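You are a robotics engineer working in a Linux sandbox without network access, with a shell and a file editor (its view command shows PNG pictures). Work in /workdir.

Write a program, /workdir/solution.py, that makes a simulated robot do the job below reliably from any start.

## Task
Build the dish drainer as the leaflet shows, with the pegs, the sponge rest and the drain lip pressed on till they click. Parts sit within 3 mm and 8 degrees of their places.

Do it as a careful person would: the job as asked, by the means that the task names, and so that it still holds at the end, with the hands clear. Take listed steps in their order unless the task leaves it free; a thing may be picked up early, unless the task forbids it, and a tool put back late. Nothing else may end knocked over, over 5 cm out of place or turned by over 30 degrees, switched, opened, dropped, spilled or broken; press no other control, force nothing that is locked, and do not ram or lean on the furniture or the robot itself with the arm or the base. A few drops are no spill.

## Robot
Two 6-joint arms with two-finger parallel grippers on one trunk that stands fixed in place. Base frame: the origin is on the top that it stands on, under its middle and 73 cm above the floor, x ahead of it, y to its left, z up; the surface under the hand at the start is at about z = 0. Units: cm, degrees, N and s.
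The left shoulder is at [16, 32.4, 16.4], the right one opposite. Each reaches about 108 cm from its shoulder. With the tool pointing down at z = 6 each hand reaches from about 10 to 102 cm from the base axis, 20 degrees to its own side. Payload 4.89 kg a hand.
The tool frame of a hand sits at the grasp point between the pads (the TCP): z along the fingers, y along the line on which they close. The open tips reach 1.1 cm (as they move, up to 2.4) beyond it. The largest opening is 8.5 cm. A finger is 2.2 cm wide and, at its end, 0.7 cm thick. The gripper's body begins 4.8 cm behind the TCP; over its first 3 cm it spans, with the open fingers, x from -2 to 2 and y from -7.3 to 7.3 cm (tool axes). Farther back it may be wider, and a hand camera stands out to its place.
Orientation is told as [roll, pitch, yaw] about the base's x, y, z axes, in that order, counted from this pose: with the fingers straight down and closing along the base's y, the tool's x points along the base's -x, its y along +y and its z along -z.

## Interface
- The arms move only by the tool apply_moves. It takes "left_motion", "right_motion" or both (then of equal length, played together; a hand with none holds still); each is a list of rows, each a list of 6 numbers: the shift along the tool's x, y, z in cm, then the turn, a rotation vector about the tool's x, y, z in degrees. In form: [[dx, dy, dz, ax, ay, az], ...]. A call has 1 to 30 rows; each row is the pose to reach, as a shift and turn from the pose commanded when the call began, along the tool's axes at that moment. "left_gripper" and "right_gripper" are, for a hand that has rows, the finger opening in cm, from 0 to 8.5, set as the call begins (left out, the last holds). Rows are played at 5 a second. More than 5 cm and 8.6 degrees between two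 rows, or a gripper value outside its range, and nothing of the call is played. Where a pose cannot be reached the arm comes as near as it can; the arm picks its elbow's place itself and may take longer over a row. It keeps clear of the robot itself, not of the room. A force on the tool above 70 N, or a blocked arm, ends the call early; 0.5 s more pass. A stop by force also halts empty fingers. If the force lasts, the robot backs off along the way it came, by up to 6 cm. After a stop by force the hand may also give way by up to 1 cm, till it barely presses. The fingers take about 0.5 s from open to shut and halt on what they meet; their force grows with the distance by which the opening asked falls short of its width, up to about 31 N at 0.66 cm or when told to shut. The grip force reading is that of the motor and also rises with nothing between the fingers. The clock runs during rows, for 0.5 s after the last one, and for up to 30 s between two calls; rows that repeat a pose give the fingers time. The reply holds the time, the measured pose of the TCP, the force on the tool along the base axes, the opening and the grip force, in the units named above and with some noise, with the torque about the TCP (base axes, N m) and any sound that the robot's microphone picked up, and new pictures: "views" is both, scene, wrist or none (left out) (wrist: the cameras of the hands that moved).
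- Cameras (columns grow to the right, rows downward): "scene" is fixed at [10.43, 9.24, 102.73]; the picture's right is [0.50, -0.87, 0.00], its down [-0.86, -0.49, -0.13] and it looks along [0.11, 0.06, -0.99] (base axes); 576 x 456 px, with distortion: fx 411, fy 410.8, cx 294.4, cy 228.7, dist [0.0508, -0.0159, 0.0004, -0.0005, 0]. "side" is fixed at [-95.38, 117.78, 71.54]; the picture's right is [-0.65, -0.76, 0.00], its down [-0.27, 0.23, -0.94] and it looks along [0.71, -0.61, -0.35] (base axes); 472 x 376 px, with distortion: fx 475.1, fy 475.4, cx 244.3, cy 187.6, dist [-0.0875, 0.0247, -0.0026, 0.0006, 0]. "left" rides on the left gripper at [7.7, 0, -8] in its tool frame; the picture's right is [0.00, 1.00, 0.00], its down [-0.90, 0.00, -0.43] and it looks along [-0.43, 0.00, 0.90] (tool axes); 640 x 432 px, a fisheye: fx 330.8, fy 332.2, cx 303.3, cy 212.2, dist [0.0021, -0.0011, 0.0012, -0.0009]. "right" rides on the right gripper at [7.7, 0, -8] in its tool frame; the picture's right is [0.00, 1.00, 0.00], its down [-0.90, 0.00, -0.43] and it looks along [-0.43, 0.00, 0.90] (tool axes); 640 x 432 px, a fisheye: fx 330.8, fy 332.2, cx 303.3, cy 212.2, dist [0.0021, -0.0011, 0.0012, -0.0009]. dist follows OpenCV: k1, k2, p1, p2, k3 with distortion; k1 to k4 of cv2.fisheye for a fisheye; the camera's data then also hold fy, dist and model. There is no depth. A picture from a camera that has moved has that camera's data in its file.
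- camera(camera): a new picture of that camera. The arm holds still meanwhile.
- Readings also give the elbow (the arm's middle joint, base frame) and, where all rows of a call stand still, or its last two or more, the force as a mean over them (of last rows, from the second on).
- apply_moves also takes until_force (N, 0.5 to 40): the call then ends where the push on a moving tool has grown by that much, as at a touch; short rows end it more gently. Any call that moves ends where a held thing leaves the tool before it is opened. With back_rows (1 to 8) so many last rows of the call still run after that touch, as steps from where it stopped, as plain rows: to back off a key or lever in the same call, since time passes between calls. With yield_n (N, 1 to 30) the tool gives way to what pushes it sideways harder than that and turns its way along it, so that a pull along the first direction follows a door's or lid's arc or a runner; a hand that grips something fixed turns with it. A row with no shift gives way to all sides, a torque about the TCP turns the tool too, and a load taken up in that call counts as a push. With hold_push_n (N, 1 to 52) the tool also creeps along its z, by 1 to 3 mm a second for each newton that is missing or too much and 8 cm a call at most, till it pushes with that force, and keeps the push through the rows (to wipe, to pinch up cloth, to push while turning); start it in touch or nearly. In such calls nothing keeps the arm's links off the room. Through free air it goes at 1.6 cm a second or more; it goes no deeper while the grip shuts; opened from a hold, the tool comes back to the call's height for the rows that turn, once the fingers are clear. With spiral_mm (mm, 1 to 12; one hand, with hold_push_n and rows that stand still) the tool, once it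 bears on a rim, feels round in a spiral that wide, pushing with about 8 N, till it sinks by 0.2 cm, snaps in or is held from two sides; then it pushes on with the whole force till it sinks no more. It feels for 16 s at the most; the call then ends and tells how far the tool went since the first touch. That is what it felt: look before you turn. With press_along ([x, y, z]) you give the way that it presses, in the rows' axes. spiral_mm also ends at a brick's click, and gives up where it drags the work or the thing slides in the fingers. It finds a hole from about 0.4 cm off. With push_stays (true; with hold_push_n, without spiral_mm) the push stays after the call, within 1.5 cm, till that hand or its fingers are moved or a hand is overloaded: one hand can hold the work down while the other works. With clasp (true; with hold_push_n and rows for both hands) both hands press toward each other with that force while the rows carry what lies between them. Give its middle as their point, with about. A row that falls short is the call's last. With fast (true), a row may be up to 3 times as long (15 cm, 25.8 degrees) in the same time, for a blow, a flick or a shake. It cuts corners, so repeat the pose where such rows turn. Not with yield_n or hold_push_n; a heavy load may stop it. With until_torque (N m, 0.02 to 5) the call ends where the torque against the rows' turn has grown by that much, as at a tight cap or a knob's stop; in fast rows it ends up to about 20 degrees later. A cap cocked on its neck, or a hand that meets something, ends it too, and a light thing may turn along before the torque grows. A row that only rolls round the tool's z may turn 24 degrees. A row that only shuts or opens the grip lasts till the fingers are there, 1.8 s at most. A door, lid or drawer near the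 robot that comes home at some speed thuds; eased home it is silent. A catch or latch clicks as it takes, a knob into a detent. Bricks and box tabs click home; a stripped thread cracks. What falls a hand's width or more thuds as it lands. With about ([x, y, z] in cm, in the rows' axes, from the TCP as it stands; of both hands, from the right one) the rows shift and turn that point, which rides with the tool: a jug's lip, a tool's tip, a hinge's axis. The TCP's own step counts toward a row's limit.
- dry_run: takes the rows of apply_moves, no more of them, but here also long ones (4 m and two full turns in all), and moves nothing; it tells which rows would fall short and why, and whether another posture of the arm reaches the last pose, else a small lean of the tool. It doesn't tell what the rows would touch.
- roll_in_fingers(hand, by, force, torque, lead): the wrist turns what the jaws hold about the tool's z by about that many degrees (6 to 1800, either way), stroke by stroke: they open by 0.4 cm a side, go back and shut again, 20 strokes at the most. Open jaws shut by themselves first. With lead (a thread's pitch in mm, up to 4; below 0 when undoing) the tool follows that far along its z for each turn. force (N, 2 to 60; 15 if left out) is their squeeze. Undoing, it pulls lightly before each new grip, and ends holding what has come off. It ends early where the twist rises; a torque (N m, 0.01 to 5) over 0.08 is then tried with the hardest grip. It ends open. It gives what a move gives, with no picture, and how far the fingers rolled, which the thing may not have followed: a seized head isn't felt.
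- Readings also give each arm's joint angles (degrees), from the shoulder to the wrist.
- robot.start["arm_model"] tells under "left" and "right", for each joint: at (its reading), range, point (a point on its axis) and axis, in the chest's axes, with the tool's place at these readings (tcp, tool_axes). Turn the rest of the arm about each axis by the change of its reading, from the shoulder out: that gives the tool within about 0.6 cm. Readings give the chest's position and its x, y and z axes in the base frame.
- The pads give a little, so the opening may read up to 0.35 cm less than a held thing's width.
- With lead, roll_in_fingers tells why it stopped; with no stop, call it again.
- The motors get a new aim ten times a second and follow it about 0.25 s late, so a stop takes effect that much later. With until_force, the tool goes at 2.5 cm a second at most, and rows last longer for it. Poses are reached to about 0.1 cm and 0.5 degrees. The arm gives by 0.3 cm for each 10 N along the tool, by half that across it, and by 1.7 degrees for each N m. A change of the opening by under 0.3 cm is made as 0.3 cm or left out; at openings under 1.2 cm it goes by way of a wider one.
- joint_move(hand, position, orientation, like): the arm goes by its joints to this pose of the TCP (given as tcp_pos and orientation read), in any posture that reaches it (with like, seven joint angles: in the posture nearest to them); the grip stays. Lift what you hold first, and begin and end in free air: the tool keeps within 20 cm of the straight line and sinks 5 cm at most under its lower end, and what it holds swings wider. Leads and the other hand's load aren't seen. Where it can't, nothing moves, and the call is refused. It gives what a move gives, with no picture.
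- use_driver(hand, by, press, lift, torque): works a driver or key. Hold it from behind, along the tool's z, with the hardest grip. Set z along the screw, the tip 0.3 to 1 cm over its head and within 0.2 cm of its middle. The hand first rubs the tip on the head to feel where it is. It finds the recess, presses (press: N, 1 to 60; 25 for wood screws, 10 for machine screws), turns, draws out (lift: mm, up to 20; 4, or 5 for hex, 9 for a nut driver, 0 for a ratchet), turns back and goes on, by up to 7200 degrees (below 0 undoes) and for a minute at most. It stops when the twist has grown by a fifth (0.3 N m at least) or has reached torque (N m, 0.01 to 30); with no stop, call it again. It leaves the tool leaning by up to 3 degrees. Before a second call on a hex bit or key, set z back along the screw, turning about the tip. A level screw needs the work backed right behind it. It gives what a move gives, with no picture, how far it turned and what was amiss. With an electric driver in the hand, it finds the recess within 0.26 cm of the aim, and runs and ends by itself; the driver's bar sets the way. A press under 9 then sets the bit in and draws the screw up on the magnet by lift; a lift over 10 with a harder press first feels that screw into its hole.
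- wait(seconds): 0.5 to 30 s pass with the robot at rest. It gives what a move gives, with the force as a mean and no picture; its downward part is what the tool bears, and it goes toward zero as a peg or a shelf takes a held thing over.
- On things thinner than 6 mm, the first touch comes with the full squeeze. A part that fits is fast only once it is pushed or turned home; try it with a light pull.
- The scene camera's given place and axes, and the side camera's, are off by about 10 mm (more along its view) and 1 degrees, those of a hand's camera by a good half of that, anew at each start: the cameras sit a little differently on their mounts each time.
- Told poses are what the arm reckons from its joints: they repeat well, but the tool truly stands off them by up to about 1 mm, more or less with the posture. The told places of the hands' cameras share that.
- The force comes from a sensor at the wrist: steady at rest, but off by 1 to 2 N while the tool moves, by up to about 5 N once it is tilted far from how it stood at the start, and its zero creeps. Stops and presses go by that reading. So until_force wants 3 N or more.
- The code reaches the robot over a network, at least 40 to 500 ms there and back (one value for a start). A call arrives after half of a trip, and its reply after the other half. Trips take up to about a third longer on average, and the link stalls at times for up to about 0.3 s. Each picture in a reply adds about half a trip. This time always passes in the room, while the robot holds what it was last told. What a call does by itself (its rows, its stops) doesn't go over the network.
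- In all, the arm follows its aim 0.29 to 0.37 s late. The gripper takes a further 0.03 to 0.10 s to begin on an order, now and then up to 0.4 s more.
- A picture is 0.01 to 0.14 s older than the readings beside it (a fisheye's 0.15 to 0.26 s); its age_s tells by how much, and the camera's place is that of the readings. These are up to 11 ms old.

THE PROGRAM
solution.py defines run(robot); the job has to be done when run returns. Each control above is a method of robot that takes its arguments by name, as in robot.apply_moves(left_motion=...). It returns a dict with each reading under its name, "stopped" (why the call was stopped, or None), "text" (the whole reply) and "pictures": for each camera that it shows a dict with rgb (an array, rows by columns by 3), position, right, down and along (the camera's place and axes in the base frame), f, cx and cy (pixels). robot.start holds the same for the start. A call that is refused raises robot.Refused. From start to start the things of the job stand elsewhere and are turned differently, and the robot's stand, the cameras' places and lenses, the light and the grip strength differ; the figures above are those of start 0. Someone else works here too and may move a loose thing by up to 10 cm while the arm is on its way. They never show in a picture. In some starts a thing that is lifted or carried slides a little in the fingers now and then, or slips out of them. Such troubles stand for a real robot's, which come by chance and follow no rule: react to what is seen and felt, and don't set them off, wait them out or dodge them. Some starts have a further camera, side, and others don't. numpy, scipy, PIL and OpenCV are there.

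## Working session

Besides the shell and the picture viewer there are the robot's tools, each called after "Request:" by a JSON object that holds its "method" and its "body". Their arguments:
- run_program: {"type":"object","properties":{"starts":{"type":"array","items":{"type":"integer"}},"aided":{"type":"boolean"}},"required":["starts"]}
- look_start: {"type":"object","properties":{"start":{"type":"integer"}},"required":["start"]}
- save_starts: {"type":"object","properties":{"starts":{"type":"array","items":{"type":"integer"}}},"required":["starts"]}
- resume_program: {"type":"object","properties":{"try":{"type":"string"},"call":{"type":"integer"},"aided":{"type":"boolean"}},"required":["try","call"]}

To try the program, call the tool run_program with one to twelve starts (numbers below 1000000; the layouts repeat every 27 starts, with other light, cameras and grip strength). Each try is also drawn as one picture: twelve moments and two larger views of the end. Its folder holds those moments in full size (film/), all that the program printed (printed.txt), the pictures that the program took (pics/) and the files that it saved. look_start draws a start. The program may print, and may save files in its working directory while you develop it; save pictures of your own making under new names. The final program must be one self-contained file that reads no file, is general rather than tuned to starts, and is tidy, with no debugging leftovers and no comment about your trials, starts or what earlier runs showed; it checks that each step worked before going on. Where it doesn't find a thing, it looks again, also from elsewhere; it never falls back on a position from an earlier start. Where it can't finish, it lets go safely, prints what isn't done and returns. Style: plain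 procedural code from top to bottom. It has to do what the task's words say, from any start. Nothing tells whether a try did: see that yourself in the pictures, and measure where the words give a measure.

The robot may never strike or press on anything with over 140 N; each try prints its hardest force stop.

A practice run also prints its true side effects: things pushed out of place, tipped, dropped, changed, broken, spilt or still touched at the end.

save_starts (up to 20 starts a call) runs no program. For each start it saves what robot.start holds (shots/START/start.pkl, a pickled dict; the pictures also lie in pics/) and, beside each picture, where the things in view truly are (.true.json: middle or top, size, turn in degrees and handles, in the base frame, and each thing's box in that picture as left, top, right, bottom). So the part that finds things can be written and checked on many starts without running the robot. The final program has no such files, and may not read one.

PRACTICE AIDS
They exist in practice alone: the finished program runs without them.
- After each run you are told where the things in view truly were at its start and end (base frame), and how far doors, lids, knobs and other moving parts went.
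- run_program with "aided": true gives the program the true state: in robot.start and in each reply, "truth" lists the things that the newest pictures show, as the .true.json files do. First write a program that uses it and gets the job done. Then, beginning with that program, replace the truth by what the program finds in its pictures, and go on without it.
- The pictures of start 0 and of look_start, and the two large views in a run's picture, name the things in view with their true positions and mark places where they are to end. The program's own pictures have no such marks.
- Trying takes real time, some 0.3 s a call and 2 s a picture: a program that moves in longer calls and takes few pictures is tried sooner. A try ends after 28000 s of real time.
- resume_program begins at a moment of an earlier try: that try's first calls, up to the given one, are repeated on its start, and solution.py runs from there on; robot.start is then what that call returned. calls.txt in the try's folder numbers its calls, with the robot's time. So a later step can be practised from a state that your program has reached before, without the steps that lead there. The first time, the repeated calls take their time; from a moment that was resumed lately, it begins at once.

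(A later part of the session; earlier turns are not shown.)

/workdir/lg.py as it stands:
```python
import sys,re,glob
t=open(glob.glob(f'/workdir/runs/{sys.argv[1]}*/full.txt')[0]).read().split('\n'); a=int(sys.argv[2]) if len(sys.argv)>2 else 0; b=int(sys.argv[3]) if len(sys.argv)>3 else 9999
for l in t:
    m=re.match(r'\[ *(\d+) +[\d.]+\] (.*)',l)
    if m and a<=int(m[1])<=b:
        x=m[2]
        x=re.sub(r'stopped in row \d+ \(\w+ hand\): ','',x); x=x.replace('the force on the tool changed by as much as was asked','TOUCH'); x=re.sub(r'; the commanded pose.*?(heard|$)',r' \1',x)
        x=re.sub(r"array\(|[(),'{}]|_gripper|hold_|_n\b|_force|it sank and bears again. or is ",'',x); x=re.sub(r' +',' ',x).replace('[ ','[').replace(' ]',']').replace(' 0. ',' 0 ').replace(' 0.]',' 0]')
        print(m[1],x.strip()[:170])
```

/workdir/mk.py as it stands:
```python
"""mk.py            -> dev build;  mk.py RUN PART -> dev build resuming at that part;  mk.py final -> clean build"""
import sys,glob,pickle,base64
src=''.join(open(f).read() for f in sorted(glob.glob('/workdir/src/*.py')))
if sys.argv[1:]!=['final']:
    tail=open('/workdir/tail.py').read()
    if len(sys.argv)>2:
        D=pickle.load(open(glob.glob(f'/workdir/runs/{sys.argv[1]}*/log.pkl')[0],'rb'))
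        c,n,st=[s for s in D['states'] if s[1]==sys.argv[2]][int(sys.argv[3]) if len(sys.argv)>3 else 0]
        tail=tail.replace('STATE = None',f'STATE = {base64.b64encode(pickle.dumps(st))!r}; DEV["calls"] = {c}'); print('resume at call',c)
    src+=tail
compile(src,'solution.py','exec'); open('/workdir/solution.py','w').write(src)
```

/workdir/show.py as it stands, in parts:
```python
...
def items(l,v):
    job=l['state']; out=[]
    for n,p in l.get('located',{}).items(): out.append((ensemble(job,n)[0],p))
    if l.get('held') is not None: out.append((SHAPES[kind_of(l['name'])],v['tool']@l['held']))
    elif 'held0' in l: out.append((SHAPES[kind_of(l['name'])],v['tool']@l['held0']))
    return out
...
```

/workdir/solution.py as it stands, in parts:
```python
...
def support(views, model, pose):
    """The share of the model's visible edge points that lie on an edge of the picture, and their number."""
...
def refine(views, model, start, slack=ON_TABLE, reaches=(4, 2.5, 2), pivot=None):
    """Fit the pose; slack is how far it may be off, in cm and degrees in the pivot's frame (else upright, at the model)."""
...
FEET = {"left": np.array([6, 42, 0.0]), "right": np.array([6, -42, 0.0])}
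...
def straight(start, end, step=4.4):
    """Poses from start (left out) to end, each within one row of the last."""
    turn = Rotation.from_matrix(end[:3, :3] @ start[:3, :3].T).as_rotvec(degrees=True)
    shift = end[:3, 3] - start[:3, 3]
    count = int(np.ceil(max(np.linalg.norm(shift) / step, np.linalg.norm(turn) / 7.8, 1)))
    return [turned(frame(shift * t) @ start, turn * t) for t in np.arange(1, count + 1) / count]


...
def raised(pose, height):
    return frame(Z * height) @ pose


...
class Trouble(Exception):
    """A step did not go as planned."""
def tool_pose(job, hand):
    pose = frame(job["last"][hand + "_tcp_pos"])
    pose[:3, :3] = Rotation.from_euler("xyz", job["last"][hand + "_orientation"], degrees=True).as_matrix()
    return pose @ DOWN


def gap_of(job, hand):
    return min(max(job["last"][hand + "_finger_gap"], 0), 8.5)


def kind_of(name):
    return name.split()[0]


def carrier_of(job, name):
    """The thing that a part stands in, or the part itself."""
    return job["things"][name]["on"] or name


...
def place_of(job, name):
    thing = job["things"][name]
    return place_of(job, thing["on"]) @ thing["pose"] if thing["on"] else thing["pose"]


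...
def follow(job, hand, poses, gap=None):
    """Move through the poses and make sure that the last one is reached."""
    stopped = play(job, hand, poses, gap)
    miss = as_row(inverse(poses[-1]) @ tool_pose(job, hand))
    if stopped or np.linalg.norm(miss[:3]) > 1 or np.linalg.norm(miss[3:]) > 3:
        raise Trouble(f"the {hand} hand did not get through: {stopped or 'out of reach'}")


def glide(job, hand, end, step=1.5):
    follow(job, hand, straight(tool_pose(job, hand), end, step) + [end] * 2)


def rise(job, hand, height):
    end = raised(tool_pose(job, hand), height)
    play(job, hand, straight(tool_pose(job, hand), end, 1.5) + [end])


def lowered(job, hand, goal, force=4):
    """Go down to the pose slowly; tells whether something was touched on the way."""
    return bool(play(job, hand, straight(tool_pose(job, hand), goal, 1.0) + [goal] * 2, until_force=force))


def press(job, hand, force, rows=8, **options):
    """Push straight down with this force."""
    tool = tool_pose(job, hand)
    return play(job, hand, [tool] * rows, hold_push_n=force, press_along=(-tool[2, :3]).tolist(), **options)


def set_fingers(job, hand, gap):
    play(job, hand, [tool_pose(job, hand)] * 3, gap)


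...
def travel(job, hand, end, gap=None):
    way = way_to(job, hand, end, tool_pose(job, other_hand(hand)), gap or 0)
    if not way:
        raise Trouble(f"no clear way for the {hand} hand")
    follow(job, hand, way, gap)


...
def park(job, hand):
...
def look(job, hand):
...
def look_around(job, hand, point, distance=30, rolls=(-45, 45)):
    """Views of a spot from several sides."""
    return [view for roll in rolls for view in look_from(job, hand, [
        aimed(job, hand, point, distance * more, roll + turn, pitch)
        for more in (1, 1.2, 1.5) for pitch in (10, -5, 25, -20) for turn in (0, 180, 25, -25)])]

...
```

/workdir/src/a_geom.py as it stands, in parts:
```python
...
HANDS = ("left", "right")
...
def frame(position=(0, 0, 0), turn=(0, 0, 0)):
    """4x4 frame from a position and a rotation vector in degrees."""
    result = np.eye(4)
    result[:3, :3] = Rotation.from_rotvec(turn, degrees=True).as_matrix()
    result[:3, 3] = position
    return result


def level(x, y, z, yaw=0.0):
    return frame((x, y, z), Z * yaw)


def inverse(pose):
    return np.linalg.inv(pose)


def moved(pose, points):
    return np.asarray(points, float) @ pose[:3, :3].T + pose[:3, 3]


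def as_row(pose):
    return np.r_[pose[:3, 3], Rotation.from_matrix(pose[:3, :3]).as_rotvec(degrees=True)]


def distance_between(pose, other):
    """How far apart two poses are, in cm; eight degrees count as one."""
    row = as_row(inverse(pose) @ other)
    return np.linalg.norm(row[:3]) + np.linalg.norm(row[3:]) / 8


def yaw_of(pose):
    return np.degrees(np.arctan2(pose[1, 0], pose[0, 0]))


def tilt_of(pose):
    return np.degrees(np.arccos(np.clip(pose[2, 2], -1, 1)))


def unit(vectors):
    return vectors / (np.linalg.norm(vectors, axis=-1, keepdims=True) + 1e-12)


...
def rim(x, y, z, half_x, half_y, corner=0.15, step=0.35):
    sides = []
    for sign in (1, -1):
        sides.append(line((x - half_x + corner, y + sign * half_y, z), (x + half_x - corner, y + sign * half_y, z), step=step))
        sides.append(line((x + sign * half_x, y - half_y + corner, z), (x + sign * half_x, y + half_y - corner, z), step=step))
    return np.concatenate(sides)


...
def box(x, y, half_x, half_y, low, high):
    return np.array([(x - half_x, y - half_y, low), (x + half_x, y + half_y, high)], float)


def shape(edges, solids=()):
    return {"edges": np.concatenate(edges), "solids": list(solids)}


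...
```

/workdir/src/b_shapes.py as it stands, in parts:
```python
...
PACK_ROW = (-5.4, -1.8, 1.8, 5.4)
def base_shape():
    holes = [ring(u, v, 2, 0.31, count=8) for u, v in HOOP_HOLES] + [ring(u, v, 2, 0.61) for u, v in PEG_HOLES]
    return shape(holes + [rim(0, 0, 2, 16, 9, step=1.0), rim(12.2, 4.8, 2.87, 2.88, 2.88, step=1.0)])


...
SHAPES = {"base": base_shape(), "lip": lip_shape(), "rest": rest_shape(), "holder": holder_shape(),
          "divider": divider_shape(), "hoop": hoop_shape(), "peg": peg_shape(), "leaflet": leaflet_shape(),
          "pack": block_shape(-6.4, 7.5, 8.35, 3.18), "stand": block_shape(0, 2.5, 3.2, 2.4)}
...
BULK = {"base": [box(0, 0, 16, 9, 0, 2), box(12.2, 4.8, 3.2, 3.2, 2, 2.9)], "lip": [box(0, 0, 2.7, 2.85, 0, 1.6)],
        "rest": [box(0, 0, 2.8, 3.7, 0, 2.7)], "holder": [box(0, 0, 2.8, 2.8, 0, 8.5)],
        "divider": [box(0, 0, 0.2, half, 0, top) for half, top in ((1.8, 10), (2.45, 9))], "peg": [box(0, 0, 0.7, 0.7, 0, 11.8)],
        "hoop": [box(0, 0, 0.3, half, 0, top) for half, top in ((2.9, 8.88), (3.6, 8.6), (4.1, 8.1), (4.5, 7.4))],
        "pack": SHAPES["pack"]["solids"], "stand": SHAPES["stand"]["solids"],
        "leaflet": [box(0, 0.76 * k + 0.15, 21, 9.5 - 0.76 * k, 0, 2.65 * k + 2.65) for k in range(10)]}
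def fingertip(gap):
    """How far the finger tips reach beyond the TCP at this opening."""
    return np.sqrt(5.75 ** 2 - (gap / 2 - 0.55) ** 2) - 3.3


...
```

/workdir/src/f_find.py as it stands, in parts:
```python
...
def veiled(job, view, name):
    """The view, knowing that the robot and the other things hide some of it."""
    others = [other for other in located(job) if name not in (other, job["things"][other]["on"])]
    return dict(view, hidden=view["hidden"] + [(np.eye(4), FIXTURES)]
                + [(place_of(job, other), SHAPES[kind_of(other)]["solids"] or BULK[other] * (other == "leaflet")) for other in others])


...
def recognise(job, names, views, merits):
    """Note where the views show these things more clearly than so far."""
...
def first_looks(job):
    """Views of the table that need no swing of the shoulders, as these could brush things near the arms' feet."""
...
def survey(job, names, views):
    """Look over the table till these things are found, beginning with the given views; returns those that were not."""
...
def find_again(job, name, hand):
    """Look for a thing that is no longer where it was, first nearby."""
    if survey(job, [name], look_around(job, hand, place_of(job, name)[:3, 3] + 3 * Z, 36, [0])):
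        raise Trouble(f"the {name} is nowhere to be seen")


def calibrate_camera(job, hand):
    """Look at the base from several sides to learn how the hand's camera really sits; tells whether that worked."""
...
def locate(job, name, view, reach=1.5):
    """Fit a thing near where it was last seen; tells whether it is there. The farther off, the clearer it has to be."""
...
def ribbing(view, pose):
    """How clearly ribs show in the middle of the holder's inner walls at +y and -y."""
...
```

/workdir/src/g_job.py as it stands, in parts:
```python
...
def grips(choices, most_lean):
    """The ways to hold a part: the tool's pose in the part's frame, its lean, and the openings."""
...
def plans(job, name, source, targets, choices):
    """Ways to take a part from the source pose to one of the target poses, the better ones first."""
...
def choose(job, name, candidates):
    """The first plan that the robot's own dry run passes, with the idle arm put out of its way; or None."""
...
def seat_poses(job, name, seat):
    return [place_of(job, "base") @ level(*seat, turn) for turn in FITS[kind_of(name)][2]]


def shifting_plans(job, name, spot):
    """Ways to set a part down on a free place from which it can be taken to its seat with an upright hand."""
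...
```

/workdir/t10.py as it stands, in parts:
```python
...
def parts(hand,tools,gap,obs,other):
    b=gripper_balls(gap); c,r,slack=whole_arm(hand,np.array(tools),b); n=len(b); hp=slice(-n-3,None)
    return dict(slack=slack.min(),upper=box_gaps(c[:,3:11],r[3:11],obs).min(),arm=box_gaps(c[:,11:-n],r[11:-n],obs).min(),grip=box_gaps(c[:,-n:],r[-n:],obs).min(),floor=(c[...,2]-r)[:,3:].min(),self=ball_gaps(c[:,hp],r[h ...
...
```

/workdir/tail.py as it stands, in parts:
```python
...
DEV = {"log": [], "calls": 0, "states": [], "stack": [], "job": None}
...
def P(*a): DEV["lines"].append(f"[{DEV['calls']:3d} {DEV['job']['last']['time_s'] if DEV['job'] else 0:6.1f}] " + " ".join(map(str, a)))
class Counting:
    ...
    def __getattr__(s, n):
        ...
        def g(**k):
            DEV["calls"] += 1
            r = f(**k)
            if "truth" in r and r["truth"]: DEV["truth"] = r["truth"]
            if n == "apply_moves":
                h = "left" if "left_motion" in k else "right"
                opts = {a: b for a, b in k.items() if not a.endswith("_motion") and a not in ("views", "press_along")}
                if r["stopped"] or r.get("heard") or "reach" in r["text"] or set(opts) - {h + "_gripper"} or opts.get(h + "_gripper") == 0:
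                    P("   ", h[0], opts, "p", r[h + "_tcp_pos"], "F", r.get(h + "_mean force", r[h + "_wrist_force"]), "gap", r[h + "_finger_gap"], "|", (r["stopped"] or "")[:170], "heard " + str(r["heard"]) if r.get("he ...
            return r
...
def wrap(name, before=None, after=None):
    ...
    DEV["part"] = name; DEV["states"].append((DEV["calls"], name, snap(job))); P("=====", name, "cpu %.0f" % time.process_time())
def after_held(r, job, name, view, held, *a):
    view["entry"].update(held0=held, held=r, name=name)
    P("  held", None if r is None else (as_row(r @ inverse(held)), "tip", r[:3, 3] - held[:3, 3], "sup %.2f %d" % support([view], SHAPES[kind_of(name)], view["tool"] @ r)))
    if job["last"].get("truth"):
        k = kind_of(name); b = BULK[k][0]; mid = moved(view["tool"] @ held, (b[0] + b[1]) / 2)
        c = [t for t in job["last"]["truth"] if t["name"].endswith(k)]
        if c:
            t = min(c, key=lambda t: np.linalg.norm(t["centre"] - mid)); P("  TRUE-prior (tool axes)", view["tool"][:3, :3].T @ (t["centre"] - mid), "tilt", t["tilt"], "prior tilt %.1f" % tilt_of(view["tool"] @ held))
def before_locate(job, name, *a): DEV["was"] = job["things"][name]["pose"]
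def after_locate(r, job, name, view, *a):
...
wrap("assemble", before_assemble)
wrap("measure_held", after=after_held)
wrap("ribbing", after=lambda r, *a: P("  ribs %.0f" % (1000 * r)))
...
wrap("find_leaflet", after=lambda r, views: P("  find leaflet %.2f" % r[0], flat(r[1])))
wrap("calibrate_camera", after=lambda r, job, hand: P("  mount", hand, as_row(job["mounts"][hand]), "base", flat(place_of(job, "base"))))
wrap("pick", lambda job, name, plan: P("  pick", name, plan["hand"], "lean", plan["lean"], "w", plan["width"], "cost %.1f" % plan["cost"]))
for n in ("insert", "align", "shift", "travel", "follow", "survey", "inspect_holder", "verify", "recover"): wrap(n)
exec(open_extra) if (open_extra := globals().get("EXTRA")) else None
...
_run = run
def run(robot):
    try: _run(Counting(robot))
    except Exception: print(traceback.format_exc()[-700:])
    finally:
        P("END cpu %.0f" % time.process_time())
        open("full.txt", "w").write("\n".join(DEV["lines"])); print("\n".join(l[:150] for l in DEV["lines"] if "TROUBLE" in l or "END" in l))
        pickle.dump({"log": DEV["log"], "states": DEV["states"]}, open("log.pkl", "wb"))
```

```bash
cd /workdir && python - <<'E'
p='/workdir/src/b_shapes.py'; s=open(p).read()
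p='/workdir/src/a_geom.py'; s=open(p).read()
s=s.replace('''    return shape(holes + [rim(0, 0, 2, 16, 9, step=1.0), rim(12.2, 4.8, 2.87, 2.88, 2.88, step=1.0)])''','''    return shape(holes + [rim(0, 0, 2, 16, 9, step=1.0), rim(12.2, 4.8, 2.87, 2.88, 2.88, step=1.0)], [box(0, 0, 16, 9, 0, 2)])''')
open(p,'w').write(s)
E
grep -n "def base_shape" -A3 src/*.py | head; cat > src/h_steps.py <<'E'


# ---------------------------------------------------------------- doing a step

# How far a part may have shifted in the fingers, along and about the tool's axes. Hoop and divider show only their edge.
IN_HAND = {"hoop": (0.003, 0.05, 0.003, 0.7, 0.02, 0.3), "divider": (0.003, 0.05, 0.003, 0.7, 0.02, 0.3),
           "peg": (0.05, 0.05, 0.3, 0.7, 1, 0.1)}
IN_HAND.update(dict.fromkeys(("lip", "rest", "holder"), (0.1, 0.05, 0.2, 1, 3, 0.5)))
# The same for a part in its seat, along and about its own axes.
IN_SEAT = dict.fromkeys(("lip", "rest", "holder", "peg"), (0.1, 0.1, 0.3, 2, 2, 1))
IN_SEAT.update(dict.fromkeys(("hoop", "divider"), (0.05, 0.02, 0.02, 0.1, 2, 0.3)))
# Where a finger can press on the parts that click home.
PRESS_POINTS = {"lip": (0, 1.73, 0.85), "rest": (0, 0, 1.2), "peg": (0, 0, 11.8)}
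PROBES = (0, 0, 0.3, -0.3, 0.6, -0.6, 0.9, -0.9)


def pick(job, name, plan):
    """Take the part and lift it clear."""
    hand, carrier = plan["hand"], carrier_of(job, name)
    travel(job, hand, raised(place_of(job, name) @ plan["pose"], HOVER), plan["open"])
    if not locate(job, carrier, look(job, hand)):
        raise Trouble(f"the {carrier} is not where it was")
    grip = place_of(job, name) @ plan["pose"]
    follow(job, hand, straight(tool_pose(job, hand), raised(grip, HOVER - 1)))
    lowered(job, hand, grip, 6)
    if distance_between(tool_pose(job, hand), grip) > 0.4 or not locate(job, carrier, look(job, hand), 0.3):
        raise Trouble(f"the {name} is not between the fingers")
    set_fingers(job, hand, 0)
    if abs(gap_of(job, hand) - plan["width"]) > 0.25:
        set_fingers(job, hand, plan["open"])
        raise Trouble(f"the grip on the {name} failed")
    offset = as_row(inverse(tool_pose(job, hand)) @ place_of(job, name) @ plan["pose"]) * (1, 0, 1, 0, 1, 0)
    job["held"] = dict(plan, name=name, origin=job["things"][name], pose=frame(offset[:3], offset[3:]) @ inverse(plan["pose"]))
    job["things"][name] = {"on": None, "pose": None}
    glide(job, hand, raised(tool_pose(job, hand), 1.5 + (BULK[carrier][0][1, 2] if carrier != name else 0)))


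def carry(job, place):
    travel(job, job["held"]["hand"], place @ inverse(job["held"]["pose"]))


def release(job, on, pose):
    held, job["held"] = job["held"], None
    job["things"][held["name"]] = {"on": on, "pose": pose}
    set_fingers(job, held["hand"], held["open"])


def measure_held(job, view):
    """Correct the part's pose in the fingers by the picture."""
    held, tool, kind = job["held"], view["tool"], kind_of(job["held"]["name"])
    bare = dict(view, hidden=view["hidden"][:1])
    held["pose"] = inverse(tool) @ refine([bare], SHAPES[kind], tool @ held["pose"], IN_HAND[kind], (6, 4, 2.5, 2), tool)


def align(job, on, seat, height):
    """Look at the held part and the thing that takes it, and bring the part level over its seat."""
    hand = job["held"]["hand"]
    view = look(job, hand)
    measure_held(job, view)
    if not locate(job, on, view):
        raise Trouble(f"the {on} is not where it was")
    glide(job, hand, raised(place_of(job, on) @ seat, height) @ inverse(job["held"]["pose"]), 1.0)


def insert(job, on, seat, depth, force):
    """Carry the held part to its seat on that thing, feel it in and press it home."""
    held, hand = job["held"], job["held"]["hand"]

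    def to_go():
        return (place_of(job, on) @ seat)[:3, 3] - (tool_pose(job, hand) @ held["pose"])[:3, 3]

    def entered():
        return "snap" in job["heard"] or -to_go()[2] < max(depth - 2, 0.5 * depth)

    carry(job, raised(place_of(job, on) @ seat, depth + 1.5))
    job["heard"] = ""
    for probe in PROBES:
        align(job, on, seat, depth + 1)
        aim = frame(to_go() + probe * unit(np.cross(tool_pose(job, hand)[:3, 1], Z))) @ tool_pose(job, hand)
        follow(job, hand, [raised(aim, depth + 0.9)] * 2)
        lowered(job, hand, raised(aim, -0.5))
        if not entered():
            press(job, hand, force, 3, spiral_mm=3)
        if entered():
            break
        rise(job, hand, depth + 1.5 + to_go()[2])
    else:
        raise Trouble(f"the {held['name']} does not go in")
    if not locate(job, on, look(job, hand), 0.3):
        rise(job, hand, depth + 1.5)
        raise Trouble(f"the {on} has moved")
    press(job, hand, force)
    release(job, on, seat)


def set_down(job, place):
    """Put the held part on the table."""
    hand = job["held"]["hand"]
    carry(job, raised(place, 1.5))
    lowered(job, hand, raised(place, -0.5) @ inverse(job["held"]["pose"]))
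    release(job, None, place)
    rise(job, hand, HOVER)


def sitting(job, name, view):
    """How well the picture shows the part in its seat, and its pose there, counted from the seat."""
    view, seat, kind = veiled(job, view, name), place_of(job, name), kind_of(name)
    pose = refine([view], SHAPES[kind], seat, IN_SEAT[kind], (8, 5, 3, 2), seat)
    return support([view], SHAPES[kind], pose)[0], inverse(seat) @ pose


def straighten(job, name, plan):
    """A hoop has play in its holes and may lean once it is let go; closing the fingers on it sets it upright."""
    hand = plan["hand"]
    for _ in range(3):
        fit, pose = sitting(job, name, look(job, hand))
        if tilt_of(pose) < 1.7:
            return
        glide(job, hand, place_of(job, name) @ plan["pose"])
        set_fingers(job, hand, 0)
        set_fingers(job, hand, plan["open"])


def push_home(job, name, plan):
    """Press on a part that has not clicked with the tips of the shut fingers; tells whether it is down."""
    hand, seat = plan["hand"], place_of(job, name)
    point = moved(seat, PRESS_POINTS[kind_of(name)])
    tool = frame(point - (seat @ plan["pose"])[:3, 3]) @ seat @ plan["pose"] @ frame(-Z * fingertip(0))
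    set_fingers(job, hand, 0)
    glide(job, hand, raised(tool, 2.5))
    lowered(job, hand, raised(tool, -0.5))
    press(job, hand, 28)
    down = "snap" in job["heard"] or tool_pose(job, hand)[2, 3] < tool[2, 3] + 0.15 + 0.02 * plan["lean"]
    rise(job, hand, HOVER)
    return down


def shift(job, name, spot):
    """Set the part down on a place from which it can be taken to its seat."""
    plan = choose(job, name, shifting_plans(job, name, spot))
    if plan:
        pick(job, name, plan)
        set_down(job, plan["target"])


def nearer_hand(job, point):
    return min(job["hands"], key=lambda hand: np.linalg.norm(point - FEET[hand]))


def inspect_holder(job):
    """Look into the holder to learn which of its walls bear the ribs."""
    pose = place_of(job, "holder")
    hand = nearer_hand(job, pose[:3, 3])
    out = pose[:3, 3] - FEET[hand]
    facing = (yaw_of(pose) - np.degrees(np.arctan2(out[1], out[0]))) % 90 - 90
    scores = []
    for view in look_around(job, hand, pose[:3, 3] + Z * 7, 17, (facing, facing + 90)):
        if locate(job, "holder", view):
            scores.append([ribbing(view, place_of(job, "holder") @ level(0, 0, 0, turn)) for turn in (0, 90)])
    if not scores or np.max(scores) < 0.012:
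        raise Trouble("the holder's ribs cannot be seen")
    job["things"]["holder"]["pose"] = place_of(job, "holder") @ level(0, 0, 0, 90 * np.sum(scores, 0).argmax())


def seating_plan(job, name, spot):
    choices = grips(GRIPS[kind_of(name)], 20 if name in SHIFTING_GRIPS else 40)
    return choose(job, name, plans(job, name, place_of(job, name), seat_poses(job, name, spot), choices))


def assemble(job, name, spot):
    """Take one part to its seat on the base and see that it sits."""
    kind = kind_of(name)
    if kind == "holder":
        inspect_holder(job)
    plan = seating_plan(job, name, spot)
    if not plan and kind in SHIFTING_GRIPS:
        shift(job, name, spot)
        plan = seating_plan(job, name, spot)
    if not plan:
        raise Trouble(f"there is no way to take the {name}")
    seat = inverse(place_of(job, "base")) @ plan["target"]
    pick(job, name, plan)
    insert(job, "base", seat, *FITS[kind][:2])
    if kind == "hoop":
        straighten(job, name, plan)
    rise(job, plan["hand"], HOVER)
    if kind in PRESS_POINTS and "snap" not in job["heard"] and not push_home(job, name, plan):
        raise Trouble(f"the {name} does not click home")
    sitting(job, name, look(job, plan["hand"]))


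def put_back(job):
    """Return the held part to where it was taken from."""
    held = job["held"]
    on, pose = held["origin"]["on"], held["origin"]["pose"]
    if on:
        insert(job, on, pose, BULK[on][0][1, 2] - pose[2, 3], 8)
        rise(job, held["hand"], HOVER)
    else:
        set_down(job, pose)


def recover(job, name):
    """After a mishap, get back to a state from which the step can be tried anew."""
    hand = min(job["hands"], key=lambda hand: tool_pose(job, hand)[2, 3])
    rise(job, hand, HOVER)
    if job["held"]:
        find_again(job, "base", hand)
        put_back(job)
    elif job["things"][name]["pose"] is None:
        views = look_around(job, hand, job["lost"]["place"][:3, 3] * (1, 1, 0))
        if name not in SIGNS or survey(job, [name], views):
            job["things"][name] = {"on": "base", "pose": level(0, 0, -20)}
    else:
        find_again(job, carrier_of(job, name), hand)


# ---------------------------------------------------------------- the job

PARTS = ("pack", "holder", "rest", "lip", "stand")


def begin(robot):
    job = {"robot": robot, "last": robot.start, "heard": "", "held": None, "lost": None, "margin": 2.0, "hands": HANDS, "mounts": {},
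           "things": {name: {"on": None, "pose": None} for name in ("base", "leaflet") + PARTS}}
    job["things"]["divider"] = {"on": "stand", "pose": level(0, 0, 0.4)}
    for number, x in enumerate(PACK_ROW, 1):
        job["things"][f"hoop {number}"] = {"on": "pack", "pose": level(x, -9, 0.4)}
        job["things"][f"peg {number}"] = {"on": "pack", "pose": level(x, 0, 0.4)}
    for hand in HANDS:
        picture, camera = robot.start["pictures"][hand], np.eye(4)
        camera[:3] = np.array([picture[key] for key in ("right", "down", "along", "position")], float).T
        job["mounts"][hand] = inverse(tool_pose(job, hand)) @ frame(camera[:3, 3], as_row(camera)[3:])
    return job


def take_stock(job):
    """Find what stands tall and the base, learn how the cameras sit, and then find the parts."""
    views = first_looks(job)
    recognise(job, ("pack", "stand"), views, {})
    if "base" in survey(job, ("base", "leaflet"), list(views)):
        raise Trouble("the base is nowhere to be seen")
    job["hands"] = [hand for hand in HANDS[::-1] if calibrate_camera(job, hand)
                    or not survey(job, ["base"], []) and calibrate_camera(job, hand)]
    missing = survey(job, PARTS, views)
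    if missing or not job["hands"]:
        raise Trouble("the kit cannot be made out")
    job["margin"] = 0.5


def build(job):
    for kind in FITS:
        spots = sorted(SEATS[kind], key=lambda spot: -min(np.linalg.norm(moved(place_of(job, "base"), spot) - foot) for foot in FEET.values()))
        for name, spot in zip([name for name in job["things"] if kind_of(name) == kind], spots):
            for attempt in range(3):
                if job["things"][name]["on"] == "base":
                    break
                try:
                    assemble(job, name, spot)
                except Trouble:
                    recover(job, name)


def run(robot):
    job = begin(robot)
    take_stock(job)
    build(job)
    for hand in HANDS:
        park(job, hand)
E
python - <<'E'
p='/workdir/tail.py'; s=open(p).read()
a=s.index('def after_held('); b=s.index('def before_locate(')
s=s[:a]+'''def before_held(job, view): DEV["held0"] = job["held"]["pose"]
def after_held(r, job, view):
    held, r, name = DEV["held0"], job["held"]["pose"], job["held"]["name"]
    view["entry"].update(held0=held, held=r, name=name)
    P("  held", as_row(r @ inverse(held)), "tip", r[:3, 3] - held[:3, 3], "sup %.2f %d" % support([dict(view, hidden=view["hidden"][:1])], SHAPES[kind_of(name)], view["tool"] @ r))
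    if job["last"].get("truth"):
        k = kind_of(name); b = BULK[k][0]; mid = moved(view["tool"] @ held, (b[0] + b[1]) / 2)
        c = [t for t in job["last"]["truth"] if t["name"].endswith(k)]
        if c:
            t = min(c, key=lambda t: np.linalg.norm(t["centre"] - mid)); d = view["tool"][:3, :3].T @ (t["centre"] - mid)
            P("  TRUE-prior (tool axes)", d, "tilt", t["tilt"], "prior tilt %.1f" % tilt_of(view["tool"] @ held), "SLID" if np.abs(d).max() > 0.3 or t["tilt"] > 3 else "")
def after_sitting(r, job, name, view):
    view["entry"].setdefault("located", {})[name] = place_of(job, name) @ r[1]
    P("  sitting", name, "%.2f" % r[0], as_row(r[1]))
CENTRES = {"lip": (0, 0, 0.8), "rest": (0, 0, 1.4), "holder": (0, 0, 4.3), "divider": (0, 0, 5.1), "hoop": (0, 0, 4.45), "peg": (0, 0, 5.9)}
def verdict(job):
    job["last"] = job["robot"].apply_moves(left_motion=[[0] * 6], views="both"); T = job["last"].get("truth")
    if not T: return
    b = [t for t in T if t["name"] == "drainer base"]
    if not b: return P("END no base in truth")
    B = level(*b[0]["centre"][:2], 0, b[0]["yaw"]); out = []
    for k, spots in SEATS.items():
        for sp in spots:
            m = moved(B, np.add(sp, CENTRES[k])); c = [t for t in T if t["name"].endswith(k)]
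            t = min(c, key=lambda t: np.linalg.norm(t["centre"] - m)) if c else None
            out.append(k[:2] + ("?" if t is None else "%.0f" % (10 * np.linalg.norm(t["centre"] - m)) + ("/%d" % t["tilt"] if t["tilt"] > 1 else "")))
    P("END mm", " ".join(out))
'''+s[b:]
s=s.replace('wrap("measure_held", after=after_held)','wrap("measure_held", before_held, after_held)\nwrap("sitting", after=after_sitting)\nwrap("in_reach", after=lambda r, *a: r or P("  NOT IN REACH", DEV["dry"][:160]))')
s=s.replace('''            if n == "apply_moves":''','''            if n == "dry_run": DEV["dry"] = r["text"]
            if n == "apply_moves":''')
s=s.replace('''    try: _run(Counting(robot))''','''    try: _run(Counting(robot)); verdict(DEV["job"])''')
s=s.replace('if "TROUBLE" in l or "END" in l','if "TROUBLE" in l or "END" in l or "SLID" in l or "blocked" in l')
s=s.replace('''P("  mount", hand, as_row''','''P("  mount", r, hand, as_row''').replace('"verify", "recover")','"recover", "straighten", "push_home", "put_back", "first_looks", "look_from")')
open(p,'w').write(s)
E
python mk.py && python -m pyflakes solution.py 2>/dev/null | head
```

```text
src/b_shapes.py:11:def base_shape():
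src/b_shapes.py-12-    holes = [ring(u, v, 2, 0.31, count=8) for u, v in HOOP_HOLES] + [ring(u, v, 2, 0.61) for u, v in PEG_HOLES]
src/b_shapes.py-13-    return shape(holes + [rim(0, 0, 2, 16, 9, step=1.0), rim(12.2, 4.8, 2.87, 2.88, 2.88, step=1.0)])
src/b_shapes.py-14-
```

```bash
cd /workdir && sed -i 's/rim(12.2, 4.8, 2.87, 2.88, 2.88, step=1.0)\])/rim(12.2, 4.8, 2.87, 2.88, 2.88, step=1.0)], [box(0, 0, 16, 9, 0, 2)])/' src/b_shapes.py && sed -n 13p src/b_shapes.py && python mk.py
```

```text
    return shape(holes + [rim(0, 0, 2, 16, 9, step=1.0), rim(12.2, 4.8, 2.87, 2.88, 2.88, step=1.0)], [box(0, 0, 16, 9, 0, 2)])
```

Request:
{"method": "run_program", "body": {"starts": [0,2,14], "aided": true}}

```text
start 0: the program ran to its end; ended at 876 s after 312 calls; force stops 0; side effects: none; picture: runs/017_start0/film.png
truly, at the start (base frame, cm): drainer base middle [16.5, 20.5, 1.5], turned 15.0 degrees; plate hoop middle [27.6, 56.2, 4.8], turned -100.0 degrees; plate hoop middle [27.0, 52.7, 4.8], turned -100.0 degrees; plate hoop middle [26.4, 49.1, 4.8], turned -100.0 degrees; plate hoop middle [25.8, 45.6, 4.8], turned -100.0 degrees; cutlery holder middle [11.6, -16.8, 4.3], turned 92.0 degrees; cutlery divider middle [25.8, -16.0, 5.4], turned -110.0 degrees; bottle peg middle [36.5, 54.7, 6.3], turned 80.0 degrees; bottle peg middle [35.9, 51.1, 6.3], turned 80.0 degrees; bottle peg middle [35.3, 47.6, 6.3], turned 80.0 degrees; bottle peg middle [34.6, 44.0, 6.3], turned 80.0 degrees; sponge rest middle [30.7, -3.4, 1.4], turned 148.0 degrees; drain lip middle [39.2, 14.3, 0.8], turned -82.0 degrees; packing block middle [29.2, 50.5, 1.6], turned -100.0 degrees; drainer leaflet middle [55.3, 16.8, 13.3], turned -86.0 degrees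; filter housing middle [29.0, 74.9, 6.2], turned 90.0 degrees
truly, at the end (base frame, cm): drainer base middle [16.4, 20.5, 1.5], turned 15.0 degrees; plate hoop middle [2.7, 18.3, 5.0], turned -165.0 degrees; plate hoop middle [5.7, 19.2, 5.1], turned -165.0 degrees; plate hoop middle [9.3, 20.1, 5.0], turned -165.0 degrees; plate hoop middle [12.5, 21.0, 5.0], turned -165.0 degrees; cutlery holder middle [26.9, 28.5, 6.3], turned -164.0 degrees; cutlery divider middle [26.9, 28.5, 7.4], turned 16.0 degrees; bottle peg middle [23.1, 18.2, 6.5], turned 15.0 degrees; bottle peg middle [17.8, 16.7, 6.5], turned -15.0 degrees; bottle peg middle [20.8, 26.4, 6.5], turned 45.0 degrees; bottle peg middle [15.5, 24.9, 6.5], turned -45.0 degrees; sponge rest middle [29.3, 19.4, 3.4], turned -164.0 degrees; drain lip middle [10.4, 9.3, 2.8], turned 15.0 degrees
[125  453.5]   TRUE-prior (tool axes) [ 0.2  -0.03 -0.1 ] tilt 4 prior tilt 0.2 SLID
[312  875.2] END mm li1 re2 ho2 di2 ho1 ho3/4 ho1 ho0 pe0 pe1 pe1 pe1
[312  875.2] END cpu 211

start 2: the program ran to its end; ended at 741 s after 281 calls; force stops 0; side effects: none; picture: runs/017_start2/film.png
truly, at the start (base frame, cm): drainer base middle [30.2, -29.1, 1.5], turned -41.0 degrees; plate hoop middle [20.7, 6.0, 4.8], turned -65.0 degrees; plate hoop middle [22.3, 2.7, 4.8], turned -65.0 degrees; plate hoop middle [23.8, -0.5, 4.8], turned -65.0 degrees; plate hoop middle [25.3, -3.8, 4.8], turned -65.0 degrees; cutlery holder middle [55.1, -56.3, 4.3], turned -45.0 degrees; cutlery divider middle [34.1, -56.6, 5.4], turned -68.0 degrees; bottle peg middle [28.9, 9.8, 6.3], turned 115.0 degrees; bottle peg middle [30.4, 6.5, 6.3], turned 115.0 degrees; bottle peg middle [31.9, 3.3,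 6.3], turned 115.0 degrees; bottle peg middle [33.5, 0.0, 6.3], turned 115.0 degrees; sponge rest middle [19.5, -56.3, 1.4], turned 126.0 degrees; drain lip middle [37.8, -67.0, 0.8], turned -107.0 degrees; drainer leaflet middle [59.7, -27.6, 13.3], turned -91.0 degrees; packing block middle [25.3, 2.2, 1.6], turned -65.0 degrees; filter housing middle [34.0, 29.9, 6.2], turned 90.0 degrees
truly, at the end (base frame, cm): drainer base middle [30.2, -29.1, 1.5], turned -41.0 degrees; plate hoop middle [28.4, -25.6, 5.0], turned -41.0 degrees; plate hoop middle [20.8, -18.9, 5.0], turned -41.0 degrees; plate hoop middle [25.9, -23.3, 5.0], turned -41.0 degrees; plate hoop middle [23.3, -21.1, 5.0], turned -41.0 degrees; cutlery holder middle [42.5, -33.5, 6.3], turned -41.0 degrees; cutlery divider middle [42.5, -33.5, 7.4], turned -41.0 degrees; bottle peg middle [37.6, -29.4, 6.5], turned 49.0 degrees; bottle peg middle [33.5, -25.8, 6.5], turned 47.0 degrees; bottle peg middle [32.0, -35.9, 6.5], turned 20.0 degrees; bottle peg middle [27.9, -32.3, 6.5], turned 48.0 degrees; sponge rest middle [36.5, -40.4, 3.4], turned 139.0 degrees; drain lip middle [17.6, -30.3, 2.8], turned -41.0 degrees
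[107  341.4]   TRUE-prior (tool axes) [ 0.07 -0.03  0.56] tilt 1 prior tilt 0.2 SLID
[124  384.8] TROUBLE hoop 1 in pick the grip on the hoop 1 failed
[281  740.0] END mm li0 re2 ho1 di1 ho0 ho1 ho1 ho1 pe2 pe1 pe1 pe1
[281  740.0] END cpu 136

start 14: the program ran to its end; ended at 378 s after 151 calls; force stops 0; side effects: none; picture: runs/017_start14/film.png
truly, at the start (base frame, cm): drainer base middle [18.3, -3.7, 1.5], turned 82.0 degrees; plate hoop middle [15.2, 30.4, 4.8], turned -73.0 degrees; plate hoop middle [16.3, 27.0, 4.8], turned -73.0 degrees; plate hoop middle [17.4, 23.6, 4.8], turned -73.0 degrees; plate hoop middle [18.5, 20.1, 4.8], turned -73.0 degrees; cutlery holder middle [28.9, -26.5, 4.3], turned 141.0 degrees; cutlery divider middle [42.2, -37.6, 5.4], turned -125.0 degrees; bottle peg middle [23.8, 33.1, 6.3], turned 107.0 degrees; bottle peg middle [24.9, 29.7, 6.3], turned 107.0 degrees; bottle peg middle [26.0, 26.3, 6.3], turned 107.0 degrees; bottle peg middle [27.0, 22.8, 6.3], turned 107.0 degrees; sponge rest middle [36.7, -6.5, 1.4], turned 86.0 degrees; drain lip middle [24.4, -38.3, 0.8], turned 179.0 degrees; drainer leaflet middle [56.9, -5.0, 13.3], turned -90.0 degrees; slotted block middle [42.2, -37.6, 1.2], turned -125.0 degrees
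truly, at the end (base frame, cm): drainer base middle [18.3, -3.7, 1.5], turned 82.0 degrees; plate hoop middle [16.3, -7.1, 5.0], turned -98.0 degrees; plate hoop middle [16.3, 27.0, 4.8], turned -73.0 degrees; plate hoop middle [17.4, 23.6, 4.8], turned -73.0 degrees; plate hoop middle [18.5, 20.1, 4.8], turned -73.0 degrees; cutlery holder middle [15.2, 9.1, 6.3], turned -98.0 degrees; cutlery divider middle [15.2, 9.1, 7.4], turned -98.0 degrees; bottle peg middle [23.8, 33.1, 6.3], turned 107.0 degrees; bottle peg middle [24.9, 29.7, 6.3], turned 107.0 degrees; bottle peg middle [26.0, 26.3, 6.3], turned 107.0 degrees; bottle peg middle [27.0, 22.8, 6.3], turned 107.0 degrees; sponge rest middle [24.4, 7.8, 3.4], turned 82.0 degrees; drain lip middle [26.2, -13.6, 2.8], turned 82.0 degrees; packing block middle [19.3, 26.1, 1.6], turned -73.0 degrees; filter housing middle [29.0, 49.9, 6.2], turned 90.0 degrees; spout collar middle [14.5, 51.3, 0.4], turned 90.0 degrees
6, in travel
    follow(job, hand, way, gap)
    ~~~~~~^^^^^^^^^^^^^^^^^^^^^
  File "solution.py", line 1339, in g
    try: r = f(*a, **k)
             ~^^^^^^^^^
  File "solution.py", line 666, in follow
    stopped = play(job, hand, poses, gap)
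  File "solution.py", line 653, in play
    job["last"] = job["robot"].apply_moves(**options)
                  ~~~~~~~~~~~~~~~~~~~~~~~~^^^^^^^^^^^
  File "solution.py", line 1322, in g
    r = f(**k)
           ~~~~~~~~~~~~^^
Refused: row 1 steps farther than a row can; nothing moved

[151  377.3] END cpu 137
```

```bash
cd /workdir; python lg.py 017_start14 | grep -vE "locate|held|TRUE|until|left: 0|right: 0|push" | cut -c1-200; echo; python lg.py 017_start14 135 | cut -c1-200 | tail -8; echo; python lg.py 017_start2 100 140 | cut -c1-150
```

```text
12 find pack 0.58 [24.95 28.76 0 -72.8 0]
12 find stand 0.44 [41.76 -36.23 0 55.66 0]
12 find base 0.84 [17.89 -2.94 0 81.96 0]
12 find leaflet 0.88 [56.49 -4.3 0 -90.26 0]
23 mount True right [7.14 0.07 -8.07 -19.91 -20.22 87.81] base [18.26 -3.67 0 82.15 0]
35 mount True left [7.26 -0.03 -7.99 -19.86 -20.51 88.47] base [18.3 -3.67 0 81.92 0]
35 find pack 0.60 [25.39 28.12 0 -72.93 0]
35 find holder 0.76 [28.66 -26.68 0 51.17 0]
35 find rest 0.71 [36.7 -6.59 0 85.58 0]
35 find lip 0.71 [24.36 -38.21 0 179.75 0]
35 find stand 0.44 [41.96 -37.36 0 55.22 0]
35 ===== lip cpu 123
37 pick lip left lean 20 w 5.4 cost 7.5
54 sitting lip 0.83 [0.01 -0.08 0.01 -0.02 0.1 -0.03]
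54 ===== rest cpu 125
56 pick rest left lean 0 w 5.6 cost 3.2
73 sitting rest 0.83 [-0.06 -0.04 -0.14 -0.03 -0.5 0.09]
73 ===== holder cpu 126
78 ribs -2
78 ribs 90
78 ribs -5
78 ribs 41
79 pick holder right lean 0 w 5.6 cost 3.2
96 sitting holder 0.82 [-0.03 0.07 -0.01 0.44 -0.06 0.17]
96 ===== divider cpu 128
97 pick divider right lean 0 w 0.4 cost 1.6
114 sitting divider 0.74 [-0.01 0 0. -0. 0.34 0.11]
114 ===== hoop 1 cpu 129
116 NOT IN REACH right hand would fall short: row 9 10 11 12 13 14 15 16 17 18 row 9: joint 6 at its end 1 is at the shoulder; short by 0.6 cm and 82.0 degrees; anot
117 NOT IN REACH right hand would fall short: row 9 10 11 12 13 14 15 row 9: joint 6 at its end 1 is at the shoulder; short by 0.6 cm and 82.0 degrees; another posture
118 NOT IN REACH right hand would fall short: row 9 10 11 12 13 14 15 16 17 18 row 9: joint 6 at its end 1 is at the shoulder; short by 0.6 cm and 79.0 degrees; anot
119 NOT IN REACH right hand would fall short: row 9 10 11 12 13 14 15 row 9: joint 6 at its end 1 is at the shoulder; short by 0.6 cm and 79.0 degrees; another posture
121 pick hoop 1 right lean 0 w 0.6 cost 1.8
137 sitting hoop 1 0.51 [0.04 -0. -0. 0.01 0 0.08]
139 sitting hoop 1 0.72 [0.03 -0. -0. -0. 0.53 -0.16]
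139 ===== hoop 2 cpu 131
141 NOT IN REACH left hand would fall short: row 11 row 11: the arm would meet the robots body; short by 2.5 cm and 0.0 degrees; another posture of the arm reaches the last p
142 NOT IN REACH left hand would fall short: row 11 row 11: the arm would meet the robots body; short by 2.5 cm and 0.0 degrees; another posture of the arm reaches the last p
144 NOT IN REACH left hand would fall short: row 11 row 11: the arm would meet the robots body; short by 2.5 cm and 0.0 degrees; another posture of the arm reaches the last p
145 NOT IN REACH left hand would fall short: row 11 row 11: the arm would meet the robots body; short by 2.5 cm and 0.0 degrees; another posture of the arm reaches the last p
148 NOT IN REACH left hand would fall short: row 12 row 12: the arm would meet the robots body; short by 2.5 cm and 0.0 degrees; another posture of the arm reaches the last p
149 pick hoop 2 right lean 10 w 0.6 cost 3.0
150 r right: 2.1 p [16.57 15.56 24.37] F [0.1 -0.1 0.5] gap 2.08 | OUT-OF-REACH
151 END cpu 137

141 NOT IN REACH left hand would fall short: row 11 row 11: the arm would meet the robots body; short by 2.5 cm and 0.0 degrees; another posture of the arm reaches the last p
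142 NOT IN REACH left hand would fall short: row 11 row 11: the arm would meet the robots body; short by 2.5 cm and 0.0 degrees; another posture of the arm reaches the last p
144 NOT IN REACH left hand would fall short: row 11 row 11: the arm would meet the robots body; short by 2.5 cm and 0.0 degrees; another posture of the arm reaches the last p
145 NOT IN REACH left hand would fall short: row 11 row 11: the arm would meet the robots body; short by 2.5 cm and 0.0 degrees; another posture of the arm reaches the last p
148 NOT IN REACH left hand would fall short: row 12 row 12: the arm would meet the robots body; short by 2.5 cm and 0.0 degrees; another posture of the arm reaches the last p
149 pick hoop 2 right lean 10 w 0.6 cost 3.0
150 r right: 2.1 p [16.57 15.56 24.37] F [0.1 -0.1 0.5] gap 2.08 | OUT-OF-REACH
151 END cpu 137

100 locate stand True [34.1 -56.67 0 112.17 0] moved [-0.22 0.04 0.83] sup 0.74 122
102 r until: 6 p [34.07 -56.67 11.2] F [0.1 -0.25 0.18] gap 1.94 |
103 locate stand True [34.12 -56.66 0 112.07 0] moved [0. -0.02 -0.1] sup 0.71 129
104 r right: 0.0 p [34.07 -56.67 11.2] F [0.07 -0.15 0.34] gap 0.42 |
107 held [0. 0.04 0 0.82 0 -0.17] tip [-0. -0.12 -0.] sup 0.76 96
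107 TRUE-prior tool axes [0.07 -0.03 0.56] tilt 1 prior tilt 0.2 SLID
107 locate base True [30.21 -29.02 0 -40.89 0] moved [-0.03 0.04 -0.06] sup 0.93 182
110 r until: 4 p [42.49 -33.45 21.16] F [-0.3 0.0 1.4] gap 0.34 | TOUCH
111 r push: 10 spiral_mm: 3 p [42.52 -33.58 13.76] F [0.06 0.23 4.68] gap 0.34 | held from two sides
112 locate base True [30.18 -29. 0 -40.86 0] moved [-0.03 -0. 0.03] sup 0.91 168
113 r push: 10 p [42.59 -33.61 13.73] F [-0.61 0.48 9.27] gap 0.34 |
116 sitting divider 0.74 [-0.01 0 0. -0. -0.55 0.02]
116 ===== hoop 1 cpu 118
117 pick hoop 1 right lean 0 w 0.6 cost 1.0
119 locate pack True [29.63 8.19 0 -64.81 0] moved [0.11 -0.07 0.23] sup 0.43 430
121 r until: 6 p [19.17 9.29 10.57] F [-0.45 0.2 0.17] gap 2.2 |
122 locate pack True [29.63 8.19 0 -64.84 0] moved [0. 0 -0.03] sup 0.38 317
123 r right: 0.0 p [19.17 9.28 10.58] F [-0.39 0.16 0.19] gap 0.0 |
124 TROUBLE hoop 1 in pick the grip on the hoop 1 failed
127 find pack 0.62 [31.18 4.92 0 -64.78 0]
127 ===== hoop 1 cpu 123
128 pick hoop 1 right lean 0 w 0.6 cost 1.0
130 locate pack True [31.17 4.9 0 -64.93 0] moved [0.02 -0.02 -0.15] sup 0.70 424
132 r until: 6 p [20.75 5.97 10.5] F [-0.06 0.17 0.12] gap 2.09 |
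133 locate pack True [31.19 4.92 0 -64.88 0] moved [-0.01 0.03 0.05] sup 0.63 315
134 r right: 0.0 p [20.74 5.97 10.5] F [-0.18 0.15 0.33] gap 0.61 |
137 held [0. -0.04 0 0.12 0 0.45] tip [0. -0.06 -0.] sup 0.65 76
137 TRUE-prior tool axes [-0.06 -0.01 0.01] tilt 0 prior tilt 0.1
137 locate base True [30.19 -29.05 0 -40.98 0] moved [0.03 -0.03 -0.12] sup 0.90 185
140 r until: 4 p [28.37 -25.62 10.69] F [0.1 -0.3 1.1] gap 0.57 | TOUCH
```

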